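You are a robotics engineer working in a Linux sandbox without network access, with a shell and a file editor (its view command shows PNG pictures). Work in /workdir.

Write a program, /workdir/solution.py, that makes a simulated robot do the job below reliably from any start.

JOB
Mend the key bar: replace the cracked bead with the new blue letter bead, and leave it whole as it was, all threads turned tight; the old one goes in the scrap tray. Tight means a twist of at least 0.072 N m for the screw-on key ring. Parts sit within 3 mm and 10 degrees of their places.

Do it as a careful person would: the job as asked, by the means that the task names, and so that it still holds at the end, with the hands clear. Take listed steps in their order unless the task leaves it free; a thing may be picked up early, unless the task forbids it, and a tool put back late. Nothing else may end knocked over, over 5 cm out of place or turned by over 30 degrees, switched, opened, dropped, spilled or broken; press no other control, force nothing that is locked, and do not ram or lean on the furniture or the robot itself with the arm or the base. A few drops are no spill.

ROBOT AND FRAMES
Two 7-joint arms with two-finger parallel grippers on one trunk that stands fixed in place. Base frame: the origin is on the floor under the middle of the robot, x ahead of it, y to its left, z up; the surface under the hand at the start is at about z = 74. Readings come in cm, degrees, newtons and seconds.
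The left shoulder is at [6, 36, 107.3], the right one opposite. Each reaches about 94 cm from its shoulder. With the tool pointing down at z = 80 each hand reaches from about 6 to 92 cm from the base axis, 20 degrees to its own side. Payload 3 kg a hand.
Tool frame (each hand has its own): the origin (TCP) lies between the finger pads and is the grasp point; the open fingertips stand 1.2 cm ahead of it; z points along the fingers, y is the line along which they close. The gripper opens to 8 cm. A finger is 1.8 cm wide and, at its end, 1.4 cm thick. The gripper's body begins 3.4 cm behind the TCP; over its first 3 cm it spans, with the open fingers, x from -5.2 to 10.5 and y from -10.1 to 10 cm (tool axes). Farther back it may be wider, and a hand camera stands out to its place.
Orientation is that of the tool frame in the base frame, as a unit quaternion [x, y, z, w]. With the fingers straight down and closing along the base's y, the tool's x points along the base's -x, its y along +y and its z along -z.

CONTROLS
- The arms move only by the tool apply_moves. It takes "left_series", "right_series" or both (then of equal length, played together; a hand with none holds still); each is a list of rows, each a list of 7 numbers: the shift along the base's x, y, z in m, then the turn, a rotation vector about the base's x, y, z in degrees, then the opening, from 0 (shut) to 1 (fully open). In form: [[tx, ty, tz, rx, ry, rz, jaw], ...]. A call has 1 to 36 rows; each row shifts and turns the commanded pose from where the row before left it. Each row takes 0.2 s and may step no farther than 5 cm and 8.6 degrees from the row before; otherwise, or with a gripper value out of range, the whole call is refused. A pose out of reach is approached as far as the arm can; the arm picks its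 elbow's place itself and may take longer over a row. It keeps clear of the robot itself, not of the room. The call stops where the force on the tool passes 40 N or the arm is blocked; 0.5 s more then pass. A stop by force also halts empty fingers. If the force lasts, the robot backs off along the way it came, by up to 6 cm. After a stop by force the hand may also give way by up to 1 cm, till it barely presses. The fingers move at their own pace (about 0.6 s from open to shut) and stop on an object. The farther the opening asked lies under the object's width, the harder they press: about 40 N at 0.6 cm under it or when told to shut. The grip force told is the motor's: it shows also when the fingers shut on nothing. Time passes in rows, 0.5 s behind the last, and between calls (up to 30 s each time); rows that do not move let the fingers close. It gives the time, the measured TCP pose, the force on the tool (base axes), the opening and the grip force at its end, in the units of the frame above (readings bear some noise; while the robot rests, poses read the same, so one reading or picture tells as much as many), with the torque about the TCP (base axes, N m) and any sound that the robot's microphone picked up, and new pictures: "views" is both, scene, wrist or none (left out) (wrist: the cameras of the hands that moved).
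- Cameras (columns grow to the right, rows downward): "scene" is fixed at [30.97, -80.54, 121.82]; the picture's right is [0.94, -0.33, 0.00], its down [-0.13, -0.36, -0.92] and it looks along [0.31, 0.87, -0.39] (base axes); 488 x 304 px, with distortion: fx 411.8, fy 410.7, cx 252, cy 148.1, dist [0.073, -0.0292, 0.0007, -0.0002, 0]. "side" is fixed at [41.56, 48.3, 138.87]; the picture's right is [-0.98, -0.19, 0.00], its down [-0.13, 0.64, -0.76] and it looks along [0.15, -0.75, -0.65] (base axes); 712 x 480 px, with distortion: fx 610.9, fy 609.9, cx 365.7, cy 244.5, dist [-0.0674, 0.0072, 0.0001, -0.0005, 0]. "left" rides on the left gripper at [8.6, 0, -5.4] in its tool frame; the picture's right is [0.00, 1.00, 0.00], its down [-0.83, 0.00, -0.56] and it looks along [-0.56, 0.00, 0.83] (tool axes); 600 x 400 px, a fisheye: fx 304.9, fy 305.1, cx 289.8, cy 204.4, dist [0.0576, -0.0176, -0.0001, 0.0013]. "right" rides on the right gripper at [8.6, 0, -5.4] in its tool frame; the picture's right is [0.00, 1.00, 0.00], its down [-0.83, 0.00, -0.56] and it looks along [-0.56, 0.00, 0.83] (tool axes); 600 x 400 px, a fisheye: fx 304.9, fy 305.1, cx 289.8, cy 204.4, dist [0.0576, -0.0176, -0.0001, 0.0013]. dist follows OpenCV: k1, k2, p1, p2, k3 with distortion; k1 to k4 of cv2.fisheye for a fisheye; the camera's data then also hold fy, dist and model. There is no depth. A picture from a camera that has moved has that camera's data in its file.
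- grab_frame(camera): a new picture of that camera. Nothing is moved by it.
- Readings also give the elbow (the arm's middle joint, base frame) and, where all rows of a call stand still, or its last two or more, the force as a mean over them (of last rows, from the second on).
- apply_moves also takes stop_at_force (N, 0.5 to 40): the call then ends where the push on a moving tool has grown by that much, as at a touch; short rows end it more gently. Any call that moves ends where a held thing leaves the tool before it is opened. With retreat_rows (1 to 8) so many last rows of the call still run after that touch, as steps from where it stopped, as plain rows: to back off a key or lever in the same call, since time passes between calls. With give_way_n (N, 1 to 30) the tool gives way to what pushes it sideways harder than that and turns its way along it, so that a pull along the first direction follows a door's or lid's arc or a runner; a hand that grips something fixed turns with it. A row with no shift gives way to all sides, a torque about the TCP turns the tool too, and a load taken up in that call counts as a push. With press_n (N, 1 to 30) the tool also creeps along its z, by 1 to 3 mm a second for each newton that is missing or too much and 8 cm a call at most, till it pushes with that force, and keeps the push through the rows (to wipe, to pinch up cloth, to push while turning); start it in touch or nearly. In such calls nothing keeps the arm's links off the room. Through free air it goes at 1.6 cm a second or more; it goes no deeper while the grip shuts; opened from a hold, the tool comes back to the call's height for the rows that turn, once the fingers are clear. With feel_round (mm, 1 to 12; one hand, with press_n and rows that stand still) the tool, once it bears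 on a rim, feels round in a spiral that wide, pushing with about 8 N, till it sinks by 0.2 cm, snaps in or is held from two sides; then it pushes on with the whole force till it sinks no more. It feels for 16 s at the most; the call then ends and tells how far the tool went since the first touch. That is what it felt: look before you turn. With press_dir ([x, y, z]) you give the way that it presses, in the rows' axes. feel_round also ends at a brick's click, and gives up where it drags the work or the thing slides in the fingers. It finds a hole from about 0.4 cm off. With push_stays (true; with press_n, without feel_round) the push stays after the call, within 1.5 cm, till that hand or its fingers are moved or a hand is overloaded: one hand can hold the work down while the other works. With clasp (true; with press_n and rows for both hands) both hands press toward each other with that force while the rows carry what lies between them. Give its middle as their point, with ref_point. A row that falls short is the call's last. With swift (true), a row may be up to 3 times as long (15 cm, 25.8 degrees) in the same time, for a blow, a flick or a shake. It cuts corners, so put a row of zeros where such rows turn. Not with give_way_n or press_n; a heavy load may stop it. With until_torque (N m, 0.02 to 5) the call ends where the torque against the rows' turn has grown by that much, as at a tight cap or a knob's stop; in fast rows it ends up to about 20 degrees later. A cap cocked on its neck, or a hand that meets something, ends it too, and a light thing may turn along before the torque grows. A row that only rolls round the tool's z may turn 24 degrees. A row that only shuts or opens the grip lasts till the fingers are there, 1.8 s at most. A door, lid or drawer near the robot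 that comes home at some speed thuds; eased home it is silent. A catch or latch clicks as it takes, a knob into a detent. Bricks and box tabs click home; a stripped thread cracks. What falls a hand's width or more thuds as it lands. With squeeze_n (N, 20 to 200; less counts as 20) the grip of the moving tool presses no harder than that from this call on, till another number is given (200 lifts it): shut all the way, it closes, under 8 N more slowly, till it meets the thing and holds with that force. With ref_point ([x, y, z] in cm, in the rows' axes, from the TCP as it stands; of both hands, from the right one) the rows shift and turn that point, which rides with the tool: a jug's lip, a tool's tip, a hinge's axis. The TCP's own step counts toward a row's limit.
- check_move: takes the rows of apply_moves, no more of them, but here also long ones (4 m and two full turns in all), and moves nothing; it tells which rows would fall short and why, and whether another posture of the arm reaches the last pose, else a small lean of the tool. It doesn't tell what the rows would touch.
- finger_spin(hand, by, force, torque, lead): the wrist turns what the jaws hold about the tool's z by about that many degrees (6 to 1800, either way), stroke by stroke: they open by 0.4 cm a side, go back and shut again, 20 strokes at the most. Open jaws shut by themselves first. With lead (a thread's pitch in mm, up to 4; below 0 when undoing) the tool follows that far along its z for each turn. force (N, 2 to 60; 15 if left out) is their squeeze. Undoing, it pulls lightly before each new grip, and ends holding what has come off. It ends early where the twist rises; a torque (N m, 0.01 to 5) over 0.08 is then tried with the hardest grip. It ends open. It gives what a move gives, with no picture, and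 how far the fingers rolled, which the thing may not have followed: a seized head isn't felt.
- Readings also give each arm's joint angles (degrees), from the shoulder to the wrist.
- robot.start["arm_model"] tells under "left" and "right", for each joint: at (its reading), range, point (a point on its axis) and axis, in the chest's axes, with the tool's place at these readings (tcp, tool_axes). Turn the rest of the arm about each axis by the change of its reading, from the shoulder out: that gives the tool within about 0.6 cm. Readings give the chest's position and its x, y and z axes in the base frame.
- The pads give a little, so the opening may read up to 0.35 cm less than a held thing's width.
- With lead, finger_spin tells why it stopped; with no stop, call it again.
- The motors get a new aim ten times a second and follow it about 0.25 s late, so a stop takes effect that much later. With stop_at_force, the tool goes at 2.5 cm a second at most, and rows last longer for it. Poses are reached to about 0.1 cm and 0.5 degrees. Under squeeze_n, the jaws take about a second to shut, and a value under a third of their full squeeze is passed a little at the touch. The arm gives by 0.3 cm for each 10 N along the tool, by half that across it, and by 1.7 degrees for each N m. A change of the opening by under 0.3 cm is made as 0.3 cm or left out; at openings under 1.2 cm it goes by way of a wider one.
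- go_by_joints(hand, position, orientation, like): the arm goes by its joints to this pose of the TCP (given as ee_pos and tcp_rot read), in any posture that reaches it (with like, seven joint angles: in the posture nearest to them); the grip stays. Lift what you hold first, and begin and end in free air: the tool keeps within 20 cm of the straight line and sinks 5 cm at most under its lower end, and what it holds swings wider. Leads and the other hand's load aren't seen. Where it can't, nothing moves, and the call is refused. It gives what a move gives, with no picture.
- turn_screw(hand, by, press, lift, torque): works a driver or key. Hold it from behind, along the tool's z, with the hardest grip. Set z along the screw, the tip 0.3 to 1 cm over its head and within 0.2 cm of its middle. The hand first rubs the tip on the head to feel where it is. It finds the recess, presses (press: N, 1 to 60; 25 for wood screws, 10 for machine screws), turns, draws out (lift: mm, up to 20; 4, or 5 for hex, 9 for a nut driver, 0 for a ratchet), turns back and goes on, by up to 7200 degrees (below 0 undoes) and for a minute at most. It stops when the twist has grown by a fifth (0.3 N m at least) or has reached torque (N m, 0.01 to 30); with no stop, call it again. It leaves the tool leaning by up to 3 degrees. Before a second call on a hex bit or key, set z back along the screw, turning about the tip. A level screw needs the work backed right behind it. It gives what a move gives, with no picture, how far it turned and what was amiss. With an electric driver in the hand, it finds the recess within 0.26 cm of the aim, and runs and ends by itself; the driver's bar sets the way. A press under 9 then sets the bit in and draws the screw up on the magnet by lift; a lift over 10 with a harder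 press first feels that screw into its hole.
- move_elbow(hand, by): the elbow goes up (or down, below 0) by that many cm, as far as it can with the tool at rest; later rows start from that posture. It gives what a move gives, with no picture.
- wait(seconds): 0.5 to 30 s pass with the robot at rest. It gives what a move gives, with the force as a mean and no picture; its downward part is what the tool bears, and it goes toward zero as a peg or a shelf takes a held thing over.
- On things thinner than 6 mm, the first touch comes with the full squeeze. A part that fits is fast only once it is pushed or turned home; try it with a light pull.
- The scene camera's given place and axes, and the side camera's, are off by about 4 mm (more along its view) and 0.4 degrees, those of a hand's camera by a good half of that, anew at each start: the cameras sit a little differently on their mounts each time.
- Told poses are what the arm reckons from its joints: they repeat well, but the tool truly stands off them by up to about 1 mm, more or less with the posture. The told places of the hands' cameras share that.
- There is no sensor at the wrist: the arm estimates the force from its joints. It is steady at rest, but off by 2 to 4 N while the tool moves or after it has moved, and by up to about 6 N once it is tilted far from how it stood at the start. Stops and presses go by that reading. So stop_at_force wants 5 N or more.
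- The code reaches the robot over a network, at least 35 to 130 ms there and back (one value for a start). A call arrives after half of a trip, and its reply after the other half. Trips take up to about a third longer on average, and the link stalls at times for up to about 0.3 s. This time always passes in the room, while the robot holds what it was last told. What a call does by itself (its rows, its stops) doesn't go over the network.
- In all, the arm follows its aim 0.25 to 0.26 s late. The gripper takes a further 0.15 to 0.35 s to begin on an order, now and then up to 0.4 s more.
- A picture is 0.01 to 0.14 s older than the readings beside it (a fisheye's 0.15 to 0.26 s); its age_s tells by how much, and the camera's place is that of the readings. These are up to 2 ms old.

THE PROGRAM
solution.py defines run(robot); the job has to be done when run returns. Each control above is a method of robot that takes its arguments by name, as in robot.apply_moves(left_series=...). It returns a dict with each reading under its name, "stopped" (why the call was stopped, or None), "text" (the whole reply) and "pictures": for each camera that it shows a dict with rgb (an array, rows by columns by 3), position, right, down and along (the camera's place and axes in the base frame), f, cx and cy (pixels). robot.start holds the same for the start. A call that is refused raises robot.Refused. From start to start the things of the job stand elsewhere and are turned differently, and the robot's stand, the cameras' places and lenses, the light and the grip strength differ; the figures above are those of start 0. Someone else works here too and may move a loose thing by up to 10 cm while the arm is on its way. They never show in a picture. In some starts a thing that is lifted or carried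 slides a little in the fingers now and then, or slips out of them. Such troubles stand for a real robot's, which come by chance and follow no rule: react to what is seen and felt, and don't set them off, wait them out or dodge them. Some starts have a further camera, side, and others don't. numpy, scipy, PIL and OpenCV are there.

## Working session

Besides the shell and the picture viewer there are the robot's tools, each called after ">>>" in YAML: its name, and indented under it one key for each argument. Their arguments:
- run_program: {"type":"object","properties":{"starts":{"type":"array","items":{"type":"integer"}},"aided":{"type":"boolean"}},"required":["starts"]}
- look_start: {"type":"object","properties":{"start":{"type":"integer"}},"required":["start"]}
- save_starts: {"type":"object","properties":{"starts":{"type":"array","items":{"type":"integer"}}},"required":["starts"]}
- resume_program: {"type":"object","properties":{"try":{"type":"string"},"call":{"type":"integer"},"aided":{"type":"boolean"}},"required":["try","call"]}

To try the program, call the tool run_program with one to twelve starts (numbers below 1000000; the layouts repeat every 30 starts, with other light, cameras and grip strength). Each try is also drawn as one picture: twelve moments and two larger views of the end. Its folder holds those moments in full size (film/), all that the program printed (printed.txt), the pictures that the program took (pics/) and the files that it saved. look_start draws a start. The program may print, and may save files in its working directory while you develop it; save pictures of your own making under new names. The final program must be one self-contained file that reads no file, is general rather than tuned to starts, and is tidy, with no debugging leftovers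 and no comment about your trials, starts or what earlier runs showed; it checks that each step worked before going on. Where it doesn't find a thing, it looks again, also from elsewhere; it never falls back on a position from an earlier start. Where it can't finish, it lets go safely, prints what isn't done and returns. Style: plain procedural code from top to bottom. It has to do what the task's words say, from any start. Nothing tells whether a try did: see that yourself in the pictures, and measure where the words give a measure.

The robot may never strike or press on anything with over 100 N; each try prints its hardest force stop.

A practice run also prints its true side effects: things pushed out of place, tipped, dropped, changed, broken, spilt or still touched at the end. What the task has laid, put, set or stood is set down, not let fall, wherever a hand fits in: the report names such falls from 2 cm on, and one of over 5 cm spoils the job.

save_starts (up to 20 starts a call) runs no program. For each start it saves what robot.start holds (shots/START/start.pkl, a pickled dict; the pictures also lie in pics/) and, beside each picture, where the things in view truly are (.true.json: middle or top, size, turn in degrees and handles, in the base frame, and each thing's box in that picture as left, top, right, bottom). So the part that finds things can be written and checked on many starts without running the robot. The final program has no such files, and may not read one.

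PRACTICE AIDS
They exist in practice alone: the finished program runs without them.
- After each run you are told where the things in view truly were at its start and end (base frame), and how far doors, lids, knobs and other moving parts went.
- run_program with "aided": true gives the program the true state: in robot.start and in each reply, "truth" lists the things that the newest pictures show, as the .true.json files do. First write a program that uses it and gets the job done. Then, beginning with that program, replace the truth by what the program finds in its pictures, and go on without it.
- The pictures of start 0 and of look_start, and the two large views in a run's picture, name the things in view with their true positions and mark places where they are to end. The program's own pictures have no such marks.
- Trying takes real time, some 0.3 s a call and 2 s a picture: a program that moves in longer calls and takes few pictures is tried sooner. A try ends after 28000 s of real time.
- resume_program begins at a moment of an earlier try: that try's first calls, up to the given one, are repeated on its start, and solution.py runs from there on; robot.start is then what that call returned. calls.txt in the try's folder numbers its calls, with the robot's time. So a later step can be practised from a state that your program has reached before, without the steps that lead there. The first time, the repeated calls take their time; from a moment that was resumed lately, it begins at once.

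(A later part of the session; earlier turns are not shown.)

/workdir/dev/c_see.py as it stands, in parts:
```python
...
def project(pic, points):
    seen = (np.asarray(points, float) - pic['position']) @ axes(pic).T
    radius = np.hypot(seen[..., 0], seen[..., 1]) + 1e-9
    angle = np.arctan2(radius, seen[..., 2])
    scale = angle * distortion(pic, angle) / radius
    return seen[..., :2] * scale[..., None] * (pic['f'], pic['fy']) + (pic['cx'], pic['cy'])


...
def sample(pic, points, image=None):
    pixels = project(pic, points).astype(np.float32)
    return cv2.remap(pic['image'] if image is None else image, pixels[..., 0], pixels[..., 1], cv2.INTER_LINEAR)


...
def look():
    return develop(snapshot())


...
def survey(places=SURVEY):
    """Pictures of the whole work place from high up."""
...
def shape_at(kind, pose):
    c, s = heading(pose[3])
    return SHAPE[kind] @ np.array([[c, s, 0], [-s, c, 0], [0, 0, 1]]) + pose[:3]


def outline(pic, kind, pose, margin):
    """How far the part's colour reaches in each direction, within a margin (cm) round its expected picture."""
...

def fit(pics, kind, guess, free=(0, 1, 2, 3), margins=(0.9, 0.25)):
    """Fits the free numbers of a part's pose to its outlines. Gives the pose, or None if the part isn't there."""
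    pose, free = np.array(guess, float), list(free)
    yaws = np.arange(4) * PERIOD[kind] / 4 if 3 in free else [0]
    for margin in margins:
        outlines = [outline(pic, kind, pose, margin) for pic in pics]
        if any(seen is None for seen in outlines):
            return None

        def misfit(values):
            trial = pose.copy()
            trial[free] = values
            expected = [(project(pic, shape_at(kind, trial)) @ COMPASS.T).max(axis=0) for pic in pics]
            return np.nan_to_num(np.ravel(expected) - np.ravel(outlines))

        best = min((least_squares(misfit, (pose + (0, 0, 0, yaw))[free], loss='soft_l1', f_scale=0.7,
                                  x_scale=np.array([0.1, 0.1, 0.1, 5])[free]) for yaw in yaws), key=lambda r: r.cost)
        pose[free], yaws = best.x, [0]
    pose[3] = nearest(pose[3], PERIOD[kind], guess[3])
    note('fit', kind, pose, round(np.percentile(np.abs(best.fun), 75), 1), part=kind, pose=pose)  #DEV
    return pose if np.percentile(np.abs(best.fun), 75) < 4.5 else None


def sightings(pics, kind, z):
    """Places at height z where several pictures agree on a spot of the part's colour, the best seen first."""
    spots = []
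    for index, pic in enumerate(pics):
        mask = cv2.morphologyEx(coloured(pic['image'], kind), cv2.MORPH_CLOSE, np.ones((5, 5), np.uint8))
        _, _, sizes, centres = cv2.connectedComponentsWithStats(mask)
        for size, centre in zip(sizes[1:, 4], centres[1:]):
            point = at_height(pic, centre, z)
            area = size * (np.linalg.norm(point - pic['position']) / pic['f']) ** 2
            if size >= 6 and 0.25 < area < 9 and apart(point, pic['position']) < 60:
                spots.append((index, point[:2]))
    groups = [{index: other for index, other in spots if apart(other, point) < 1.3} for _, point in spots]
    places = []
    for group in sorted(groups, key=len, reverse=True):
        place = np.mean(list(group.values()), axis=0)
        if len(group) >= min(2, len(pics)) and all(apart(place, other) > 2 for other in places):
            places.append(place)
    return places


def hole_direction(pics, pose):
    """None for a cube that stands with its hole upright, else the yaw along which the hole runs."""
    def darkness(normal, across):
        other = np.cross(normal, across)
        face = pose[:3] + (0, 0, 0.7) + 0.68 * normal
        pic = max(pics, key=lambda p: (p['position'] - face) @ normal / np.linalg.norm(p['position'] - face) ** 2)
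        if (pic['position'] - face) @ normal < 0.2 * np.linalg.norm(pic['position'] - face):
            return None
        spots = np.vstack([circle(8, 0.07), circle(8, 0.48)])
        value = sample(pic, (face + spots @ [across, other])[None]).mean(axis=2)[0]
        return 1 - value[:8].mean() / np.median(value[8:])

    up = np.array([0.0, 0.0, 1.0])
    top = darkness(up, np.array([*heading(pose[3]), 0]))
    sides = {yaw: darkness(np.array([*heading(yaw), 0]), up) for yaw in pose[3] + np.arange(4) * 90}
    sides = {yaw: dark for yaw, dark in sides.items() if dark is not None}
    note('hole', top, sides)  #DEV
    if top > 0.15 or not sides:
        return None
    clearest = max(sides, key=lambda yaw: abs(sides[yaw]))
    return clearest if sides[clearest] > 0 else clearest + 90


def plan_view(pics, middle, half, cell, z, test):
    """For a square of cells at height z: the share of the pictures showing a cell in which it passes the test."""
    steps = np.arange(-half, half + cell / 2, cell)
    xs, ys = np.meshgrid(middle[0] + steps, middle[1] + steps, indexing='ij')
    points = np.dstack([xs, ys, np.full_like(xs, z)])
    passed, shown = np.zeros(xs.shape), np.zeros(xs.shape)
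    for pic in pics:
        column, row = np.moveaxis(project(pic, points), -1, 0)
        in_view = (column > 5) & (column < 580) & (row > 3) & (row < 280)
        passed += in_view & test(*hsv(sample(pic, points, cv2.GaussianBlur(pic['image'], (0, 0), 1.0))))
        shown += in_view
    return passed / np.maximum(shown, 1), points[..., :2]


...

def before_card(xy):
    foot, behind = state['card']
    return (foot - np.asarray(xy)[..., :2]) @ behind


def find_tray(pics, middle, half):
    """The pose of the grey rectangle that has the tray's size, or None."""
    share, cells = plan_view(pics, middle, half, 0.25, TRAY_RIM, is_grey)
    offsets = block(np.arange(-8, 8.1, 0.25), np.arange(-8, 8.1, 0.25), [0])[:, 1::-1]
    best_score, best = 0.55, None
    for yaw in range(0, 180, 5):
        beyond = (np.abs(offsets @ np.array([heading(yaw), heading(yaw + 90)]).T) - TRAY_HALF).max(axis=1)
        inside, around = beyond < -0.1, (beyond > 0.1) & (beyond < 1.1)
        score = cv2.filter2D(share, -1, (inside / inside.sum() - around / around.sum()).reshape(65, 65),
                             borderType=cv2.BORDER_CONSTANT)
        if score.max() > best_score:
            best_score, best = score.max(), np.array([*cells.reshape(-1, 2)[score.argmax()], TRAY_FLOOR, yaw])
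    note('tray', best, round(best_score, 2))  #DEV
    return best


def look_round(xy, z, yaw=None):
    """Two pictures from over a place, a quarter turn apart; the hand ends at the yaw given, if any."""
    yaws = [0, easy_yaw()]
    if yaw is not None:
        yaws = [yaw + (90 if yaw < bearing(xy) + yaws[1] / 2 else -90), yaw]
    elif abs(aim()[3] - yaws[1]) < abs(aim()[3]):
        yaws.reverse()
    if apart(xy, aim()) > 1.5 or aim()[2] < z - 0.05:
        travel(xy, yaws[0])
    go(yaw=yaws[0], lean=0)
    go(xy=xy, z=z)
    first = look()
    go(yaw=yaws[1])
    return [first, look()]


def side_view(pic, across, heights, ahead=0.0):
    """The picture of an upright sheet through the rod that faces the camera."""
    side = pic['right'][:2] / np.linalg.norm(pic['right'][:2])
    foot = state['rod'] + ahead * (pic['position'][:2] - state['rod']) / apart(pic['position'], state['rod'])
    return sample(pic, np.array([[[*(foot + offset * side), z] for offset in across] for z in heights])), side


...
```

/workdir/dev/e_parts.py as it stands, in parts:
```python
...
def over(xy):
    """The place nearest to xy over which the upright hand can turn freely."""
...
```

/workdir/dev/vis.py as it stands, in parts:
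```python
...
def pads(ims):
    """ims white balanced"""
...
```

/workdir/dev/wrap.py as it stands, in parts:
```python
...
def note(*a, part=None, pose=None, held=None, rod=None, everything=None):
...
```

View /workdir/v/a.png

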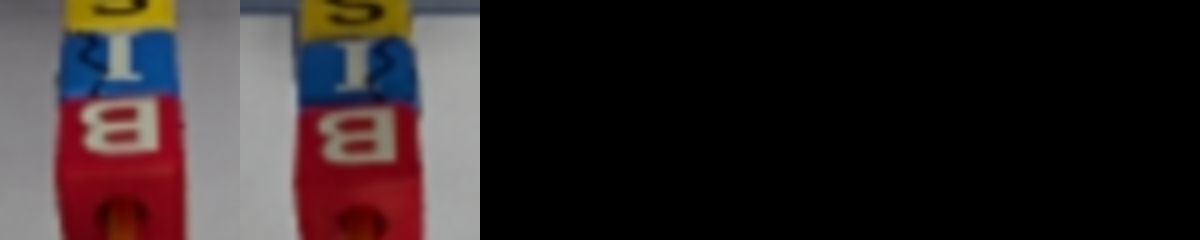

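```bash
cd /workdir && mkdir -p old/v2 && cp dev/[a-f]_*.py dev/wrap.py old/v2/ && cat > dev/a_head.py <<'E'
"""Mend the key bar: swap its cracked bead for the new blue one.

Lengths are in cm, angles in degrees, all in the base frame. A part's pose is
(x, y, height of its underside, yaw). A hand's pose is (x, y, z, yaw, lean):
at yaw 0 its camera is on the robot's side, and a positive lean tips the
fingers toward the camera's side, which lifts the camera.
"""
import itertools
import math
import re
import time

import cv2
import numpy as np
from scipy.ndimage import maximum_filter1d
from scipy.optimize import least_squares
from scipy.spatial.transform import Rotation

TABLE = 74.0
BOARD = TABLE + 0.9
TRAY_FLOOR = TABLE + 0.4
TRAY_RIM = TABLE + 2.2
TRAY_HALF = np.array([5.0, 4.0])
STAND = [((5.5, 1.15), TABLE + 0.6), ((3.5, 3.0), TABLE + 1.2), ((2.0, 2.0), TABLE + 2.7)]
ROD_TOP = TABLE + 12.7
THREAD_START = TABLE + 12.35
SEAT = {'cracked': TABLE + 8.3, 'new': TABLE + 8.3, 'red': TABLE + 9.7, 'star': TABLE + 11.1, 'ring': TABLE + 12.0}
LOW = TABLE + 6.2
OVER_ROD = ROD_TOP + 2.9
OVER_RING = ROD_TOP + 6.0
HIGH = TABLE + 36.0
SURVEY = [(50, -26), (66, -26), (66, 0), (50, 0)]
REST = {'left': (42, 36), 'right': (42, -36)}

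# For each part: hue, spread of hue and least saturation with the table taken as grey, the turn that
# leaves it looking the same, its width in the jaws, the TCP's height over its underside and the opening for it.
NAME = {'ring': 'key ring', 'star': 'star bead', 'red': 'red bead', 'cracked': 'cracked bead', 'new': 'new bead'}
CUBES = ('cracked', 'new', 'red')
COLOUR = {'ring': (42, 17, 0.3), 'toppled': (42, 17, 0.3), 'star': (341, 22, 0.28), 'star over red': (335, 20, 0.32),
          'red': (357, 20, 0.42), 'cracked': (208, 20, 0.43), 'new': (208, 20, 0.43)}
PERIOD = {'ring': 180, 'toppled': 360, 'star': 72, **dict.fromkeys(CUBES, 90)}
WIDTH = {'ring': 1.41, 'star': 2.26, **dict.fromkeys(CUBES, 1.35)}
GRIP_HEIGHT = {'ring': 1.62, 'toppled': 1.31, 'star': 1.36, **dict.fromkeys(CUBES, 1.45)}
OPEN = {'ring': 3.7, 'toppled': 4.2, 'star': 3.7, **dict.fromkeys(CUBES, 3.0)}
STAR_OFF_CENTRE = 0.12
HOOP_MIDDLE = 2.57
PITCH = 0.07
TIGHT = 0.11
TIGHTENING_TURN = 26
SOCKET_PLAY = 4
SEARCH = [(0, 0), (0.14, 0), (-0.14, 0), (0, 0.13), (0, -0.13), (0.28, 0), (-0.28, 0)]

# Ways to stand up what lies on its side: the lean to take it, the lean to put it down, its place along the pads.
TIPPING = {'toppled': [(-28, 58, 0.55), (48, -38, -0.6)], **dict.fromkeys(CUBES, [(-20, 44, 0.0), (40, -24, -0.4)])}

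# Middle of a finger pad as the hand camera sees it with the jaws wide open, in the tool frame.
PAD = np.array([0.333, 4.382, 0.155])
UP = np.array([0.0, 0.0, 1.0])

state = {}


def circle(count, radius, first=0.0):
    angles = np.radians(first + np.arange(count) * 360 / count)
    return radius * np.stack([np.cos(angles), np.sin(angles)], axis=1)


def prism(outline, low, high):
    return np.array([[x, y, z] for x, y in outline for z in (low, high)])


def block(xs, ys, zs):
    return np.stack(np.meshgrid(xs, ys, zs), axis=-1).reshape(-1, 3)


# Points whose hull is each part's shape ('toppled' is the ring on its side), and the directions to compare outlines in.
CUBE = np.vstack([block((-1, 1), (-1, 1), (-1, 1)) * (0.57 + 0.13 * axis) for axis in np.eye(3)]) + 0.7 * UP
HOOP = np.array([[(1.17 + a) * c, b, HOOP_MIDDLE + (1.17 + a) * s] for c, s in circle(28, 1) for a, b in circle(8, 0.19)])
RING = np.vstack([prism(circle(20, 0.71), 0, 1.38), HOOP])
SHAPE = {'ring': RING, 'toppled': Rotation.from_euler('zy', [90, 99], degrees=True).apply(RING - HOOP_MIDDLE * UP) + 0.51 * UP,
         'star': prism(circle(5, 1.29, -90), 0.17, 0.65), **dict.fromkeys(CUBES, CUBE)}
COMPASS = circle(24, 1)

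# Points on the hand behind its fingers, in the tool frame: body, box, camera and neck; and points round the wrist joint.
BODY = np.vstack([block(np.linspace(-2.3, 2.3, 5), np.linspace(-10.1, 10.1, 21), [-3.4, -4.7]),
                  block([-3.3, 3.3], np.linspace(-10.1, 10.1, 21), [-5.8, -7.3, -8.8, -10.3]),
                  block([-5.3, -4.0], [-1.5, 0, 1.5], [-4.4, -6.0, -7.5, -9.0]),
                  [(x, y, z) for x, z in ((9.6, -4.5), (11, -6.7), (7.5, -6), (6, -7), (4.5, -8), (9.5, -9)) for y in (-1.5, 0, 1.5)],
                  prism(circle(20, 4.8), -11.5, -14), prism(circle(20, 5.6), -16.5, -19), prism(circle(20, 5.6), -22, -25)])
WRIST = np.vstack([prism(circle(12, 6.5), 0, -2.5), prism(circle(8, 4.0), -5.0, -6.0)])


def heading(yaw):
    return np.array([math.cos(math.radians(yaw)), math.sin(math.radians(yaw))])


def yaw_of(way):
    return math.degrees(math.atan2(way[1], way[0]))


def nearest(yaw, period, wanted):
    return yaw + period * round((wanted - yaw) / period)


def apart(a, b):
    return float(np.linalg.norm(np.asarray(a)[:2] - np.asarray(b)[:2]))


def beyond(places, middle, yaw, half):
    """How far these places lie outside a rectangle; below 0 inside it."""
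    return (np.abs((places[..., :2] - middle[:2]) @ np.array([heading(yaw), heading(yaw + 90)]).T) - half).max(axis=-1)


E
cat > dev/b_move.py <<'E'
# ---------------------------------------------------------------- the arm and the room

def reading(name):
    return state['readings'][state['hand'] + '_' + name]


def tcp():
    return np.array(reading('ee_pos'), float)


def aim():
    return state['aim'][state['hand']].copy()


def attitude(yaw, lean):
    return Rotation.from_euler('ZY', [yaw, lean + 180], degrees=True)


def shoulder():
    return state['shoulder'][state['hand']]


def bearing(xy):
    return yaw_of(np.asarray(xy)[:2] - shoulder()[:2])


def easy_yaw():
    return 90 if state['hand'] == 'right' else -90


def middle_yaw(xy):
    """The yaw in the middle of the hand's range over this place."""
    return bearing(xy) + easy_yaw() / 2


def wrist(pose):
    axis = attitude(*pose[3:]).apply(UP)
    neck = np.asarray(pose[:3]) - 20.7 * axis
    inward = np.cross(np.cross(axis, shoulder() - neck), axis)
    return neck + 8.8 * inward / np.linalg.norm(inward)


def within_reach(pose):
    """Whether the arm's lengths and its last joint allow this pose."""
    low, high = state['roll_range'][state['hand']]
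    return (low + 12 < (bearing(pose) - pose[3]) * np.sign(easy_yaw()) < high - 12
            and np.linalg.norm(wrist(pose) - shoulder()) < 71.8)


def finger_points(pose, gap):
    across = gap / 2 + np.linspace(0.2, 1.4, 4)
    return pose[:3] + attitude(*pose[3:]).apply(block(np.linspace(-0.9, 0.9, 5), [*across, *-across], [1.2, 0, -1.7]))


def body_points(pose):
    return np.vstack([pose[:3] + attitude(*pose[3:]).apply(BODY), wrist(pose) + WRIST])


def before_card(xy):
    foot, behind = state['card']
    return (foot - np.asarray(xy)[..., :2]) @ behind


def tall_things(places, margin):
    """The height of the bar and of the sloping card over these places, both grown by the margin."""
    bar = np.where(np.linalg.norm(places[..., :2] - state['rod'], axis=-1) < 1.3 + margin, ROD_TOP + margin, TABLE)
    return np.maximum(bar, TABLE + np.minimum((margin + 0.3 - before_card(places)) * 2.7, 27))


def lowest(pose):
    """The least height at which the hand, placed and turned like this, passes safely over everything."""
    points = np.vstack([finger_points(pose, 2.0), body_points(pose)])
    return pose[2] + np.max(np.maximum(tall_things(points, 1.6), LOW - 1.2) - points[:, 2])


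# ---------------------------------------------------------------- moving

def take_aim_from_readings():
    """Notes the measured pose as the commanded one, as the robot does after a stop."""
    turn = Rotation.from_quat(reading('tcp_rot'))
    yaw, lean, _ = (turn * attitude(0, 0).inv()).as_euler('ZYX', degrees=True)
    state['aim'][state['hand']] = np.array([*tcp(), nearest(yaw, 360, middle_yaw(tcp())), lean])
    state['turn'][state['hand']] = turn


def rows_along(way, step, turn_step):
    """Rows from the commanded pose straight through each pose of the way, with shifts in whole tenths of a mm."""
    rows, start, before = [], aim(), state['turn'][state['hand']]
    for goal in way:
        change, askew = goal - start, (before * attitude(*start[3:]).inv()).as_rotvec()
        only_rolls = np.abs([*change[:3], start[4], goal[4], *askew]).max() < 0.005
        turn = (np.linalg.norm(change[3:]) + math.degrees(np.linalg.norm(askew))) / max(turn_step, 22.5 * only_rolls)
        count = max(1, math.ceil(max(np.linalg.norm(change[:3]) / step, turn) - 1e-6))
        shares = np.arange(count + 1) / count
        shifts = np.diff(np.round(start[:3] - aim()[:3] + np.outer(shares, change[:3]), 2), axis=0) / 100
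        for share, shift in zip(shares[1:], shifts):
            after = Rotation.from_rotvec(askew * (1 - share)) * attitude(*(start + share * change)[3:])
            roll = (after * before.inv()).as_rotvec(degrees=True)
            rows.append([*shift.round(4).tolist(), *roll.tolist(), state['gap'][state['hand']] / 8])
            before = after
        start = goal
    return rows


def follow(way, step=3.0, guard=None):
    """Moves the hand through these poses. Gives the reason for a stop, or None."""
    hand, rows = state['hand'], rows_along(way, step, 8.0)
    options = {'stop_at_force': guard} if guard else {}
    for first in range(0, len(rows), 36):
        reply = state['robot'].apply_moves(**{hand + '_series': rows[first:first + 36]}, **options)
        state['readings'].update(reply)
        if reply['stopped']:
            if 'as far along' in reply['stopped']:
                state['aim'][hand][2] = tcp()[2]
            else:
                take_aim_from_readings()
            return reply['stopped']
    state['aim'][hand], state['turn'][hand] = way[-1], attitude(*way[-1][3:])
    return None


def go(xy=None, z=None, yaw=None, lean=None, gap=None, step=3.0):
    """A straight move through free air, taken up again if it is interrupted. What is left out stays."""
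    goal = aim()
    for index, value in ((slice(0, 2), xy), (2, z), (3, yaw), (4, lean)):
        if value is not None:
            goal[index] = value
    if gap is not None:
        state['gap'][state['hand']] = float(gap)
    if all(follow([goal], step) for _ in range(3)):
        raise RuntimeError('the arm is blocked')


def lower(z, step=0.5):
    """Goes down by feel; tells whether the hand got there. A stop without a lasting push is passed over."""
    for _ in range(3):
        stop = follow([aim() + np.eye(5)[2] * (z - aim()[2])], step, guard=7)
        if not stop or 'left the tool' in stop:
            return not stop
        touched = tcp()[2]
        if touched < z + 0.08:
            return True
        follow([aim() - np.eye(5)[2] * min(0.4, touched - z)], 0.07, guard=7)
        if tcp()[2] > touched - 0.12:
            return False
    return False


def rise():
    if aim()[2] < OVER_RING - 0.05:
        go(z=OVER_RING)


def drawn_in(xy):
    return shoulder()[:2] + min(apart(xy, shoulder()), 72) * heading(bearing(xy))


def travel(xy, z, yaw, lean=0.0):
    """Goes across at height z, and higher where something tall is in the way. Stops where a held part is lost.

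    At the edge of its reach the hand does its turning farther in."""
    held = state['held']
    for _ in range(3):
        corners = np.array([[*aim()[:2], z, *aim()[3:]], [*xy, z, yaw, lean]])
        if not all(within_reach(pose) for pose in np.linspace(*corners, 12)):
            corners = np.array([corners[0], *[[*drawn_in(pose), *pose[2:]] for pose in corners], corners[1]])
        way = np.vstack([np.linspace(a, b, 2 + int(max(apart(a, b) / 2.2, np.linalg.norm((b - a)[3:]) / 7.9)))
                         for a, b in zip(corners, corners[1:])])
        way[:, 2] = maximum_filter1d([max(z, lowest(pose)) for pose in way], 3)
        if not follow(way) or held and not carries(held):
            return
    raise RuntimeError('the arm is blocked')


def settle(xy):
    """Brings the measured TCP onto xy, ending with a downward step like the descent that follows."""
    for _ in range(3):
        error = np.asarray(xy) - tcp()[:2]
        if np.linalg.norm(error) < 0.04:
            return
        z = aim()[2]
        go(xy=aim()[:2] + error, z=z + 0.15)
        go(z=z)


def holds(kind):
    """Whether the jaws stand at this part's proper width."""
    return abs(reading('finger_gap') - WIDTH[kind]) < 0.2


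def carries(kind):
    """Whether the part is still in the jaws, in any way. If it is gone, notes where that happened."""
    if state['held'] == kind and reading('finger_gap') < 0.15:
        note('LOST', kind, tcp(), held=kind)  #DEV
        state['held'], state['loose'][kind] = None, np.array([*tcp()[:2], TABLE, 0])
    return state['held'] == kind


def arm_agrees(pose):
    rows = rows_along([pose], 10.0, 30.0)
    short = re.search(r'fall short: row ([\d, ]+)', state['robot'].check_move(**{state['hand'] + '_series': rows})['text'])
    return not short or int(short[1].split(',')[-1]) < len(rows)


def rest():
    rise()
    if aim()[2] < HIGH - 8:
        go(xy=drawn_in(aim()) - 4 * heading(bearing(aim())), z=HIGH - 8)
    go(xy=REST[state['hand']], z=HIGH, yaw=0, lean=0, gap=8.0, step=4.0)


def use(hand):
    """Sends the working hand away and goes on with the other."""
    if hand != state['hand']:
        rest()
        state['hand'] = hand
        if hand not in state['lens']:
            survey(SURVEY[:1:-1])


E
python3 - <<'E'
import re
s=open('/workdir/dev/c_see.py').read()
def rep(a,b,c=1):
    global s
    assert a in s, a
    s=s.replace(a,b,c)
# fit
i=s.index('def fit('); j=s.index('def sightings(')
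s=s[:i]+'''def fit(pics, kind, guess, margins):
    """Fits a part's pose to its outlines. Gives the misfit in pixels, endless if the part isn't there, and the pose."""
    pose, yaws = np.array(guess, float), np.arange(4) * PERIOD[kind] / 4
    for margin in margins:
        outlines = [outline(pic, kind, pose, margin) for pic in pics]
        if any(seen is None for seen in outlines):
            return math.inf, pose

        def misfit(trial):
            expected = [(project(pic, shape_at(kind, trial)) @ COMPASS.T).max(axis=0) for pic in pics]
            return np.nan_to_num(np.ravel(expected) - np.ravel(outlines))

        best = min((least_squares(misfit, pose + (0, 0, 0, yaw), loss='soft_l1', f_scale=0.7, x_scale=(0.1, 0.1, 0.1, 5))
                    for yaw in yaws), key=lambda result: result.cost)
        pose, yaws = best.x, [0]
    pose[3] = nearest(pose[3], PERIOD[kind], guess[3])
    note('fit', kind, pose, round(np.percentile(np.abs(best.fun), 75), 1), part=kind, pose=pose)  #DEV
    return np.percentile(np.abs(best.fun), 75), pose


'''+s[j:]
i=s.index('def hole_direction('); j=s.index('def plan_view(')
s=s[:i]+'''def faces(pose):
    return [UP, *(np.array([*heading(pose[3] + turn), 0]) for turn in (0, 90, 180, 270))]


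def lettering(pics, pose, normal, top):
    """The white on one face of a cube, drawn with this direction as its top, and how squarely that face is seen."""
    middle = pose[:3] + 0.7 * UP + 0.68 * normal
    squareness = [(pic['position'] - middle) @ normal / np.linalg.norm(pic['position'] - middle) for pic in pics]
    steps = np.linspace(-0.7, 0.7, 29)
    image = sample(pics[np.argmax(squareness)], middle + steps[:, None, None] * top + steps[:, None] * np.cross(top, normal))
    return image.min(axis=2) / np.median(image.max(axis=2)), max(squareness)


def learn_letter(pics, pose):
    image, _ = max((lettering(pics, pose, normal, UP) for normal in faces(pose)[1:]), key=lambda face: face[1])
    letter = image[4:-4, 4:-4] - image[4:-4, 4:-4].mean()
    return letter / np.sum(letter ** 2)


def top_of_cube(pics, kind, pose):
    """The direction in which the tops of a cube's letters point. The blue letter reads the same upside down."""
    def likeness(top):
        seen = [lettering(pics, pose, normal, top) for normal in faces(pose) if abs(normal @ top) < 0.5]
        return sum((cv2.matchTemplate(image, state['letter'][kind], cv2.TM_CCORR).max() - 0.4) * squareness
                   for image, squareness in seen if squareness > 0.3)

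    note('letters', kind, np.round([likeness(top) for top in faces(pose) + [-UP]], 2))  #DEV
    return max(faces(pose) + [-UP] * (kind == 'red'), key=likeness)


'''+s[j:]
i=s.index('def before_card('); j=s.index('def find_tray(')
s=s[:i]+s[j:]
rep('''        beyond = (np.abs(offsets @ np.array([heading(yaw), heading(yaw + 90)]).T) - TRAY_HALF).max(axis=1)
        inside, around = beyond < -0.1, (beyond > 0.1) & (beyond < 1.1)''','''        outside = beyond(offsets, np.zeros(2), yaw, TRAY_HALF)
        inside, around = outside < -0.1, (outside > 0.1) & (outside < 1.1)''')
i=s.index('def look_round('); j=s.index('def side_view(')
s=s[:i]+'''def look_round(xy, z, yaw):
    """Two pictures from over a place, a quarter turn apart; the second is taken at the yaw given."""
    first = yaw + (90 if yaw < middle_yaw(xy) else -90)
    if apart(xy, aim()) > 1.5 or aim()[2] < z - 0.05 or abs(aim()[4]) > 2:
        travel(xy, z, first)
    go(yaw=first, lean=0)
    go(xy=xy, z=z)
    pics = [look()]
    go(yaw=yaw)
    return pics + [look()]


'''+s[j:]
open('/workdir/dev/c_see.py','w').write(s)
E
grep -n "sorted(\[places" -B4 -A8 dev/c_see.py; grep -h "^[0-9]* #[0-9]* LOST" runs/015*/log.txt | head; grep -h "left the tool" runs/015*/log.txt | head -3
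```

```text
73-def survey(places=SURVEY):
74-    """Pictures of the whole work place from high up."""
75-    pics = []
76-    rise()
77:    for xy in sorted([places, places[::-1]], key=lambda way: apart(way[0], aim()))[0]:
78-        go(xy=xy, z=HIGH, yaw=0, lean=0, step=4.0)
79-        pics.append(snapshot())
80-    if state['hand'] not in state['lens']:
81-        calibrate(pics)
82-    return [develop(pic) for pic in pics]
83-
84-
85-def hsv(image):
241 #185 LOST cracked  HELD [ -1.99  -0.28 -13.19] yaw173.0 tilt90
139 #116 LOST ring  HELD [ -1.54  -4.11 -19.51] yaw-165.0 tilt99
328 #255 LOST new  HELD [ 12.36  -5.75 -11.79] yaw-86.0 tilt0
180 #147 LOST star  HELD [ 1.16  0.56 -8.73] yaw-84.0 tilt0
396 #336 LOST star  HELD [-10.34  -1.63 -18.74] yaw-74.0 tilt180 BAR z75.2 yaw-87.0 tilt0
330 #229 LOST new  HELD [ -3.03  -2.55 -18.75] yaw-129.0 tilt90
531 #411 LOST ring  HELD [  0.21  -0.02 -18.74] yaw18.0 tilt0
558 #434 LOST ring  HELD [ -3.77  -0.11 -18.74] yaw134.0 tilt0 BAR z75.2 yaw-90.0 tilt0
241 #183 STOP stopped in row 11 (right hand): the held thing left the tool; the comm ['heard: thud'] [71.19, 18.48, 87.59] [0.6, -1.7, -0.1]
138 #114 STOP stopped in row 5 (right hand): the held thing left the tool; the comma  [68.08, 6.44, 92.65] [-1.0, 1.3, -1.9]
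327 #253 STOP stopped in row 6 (right hand): the held thing left the tool; the comma ['heard: thud'] [56.15, -0.74, 92.7] [-1.4, 0.9, -1.3]
```

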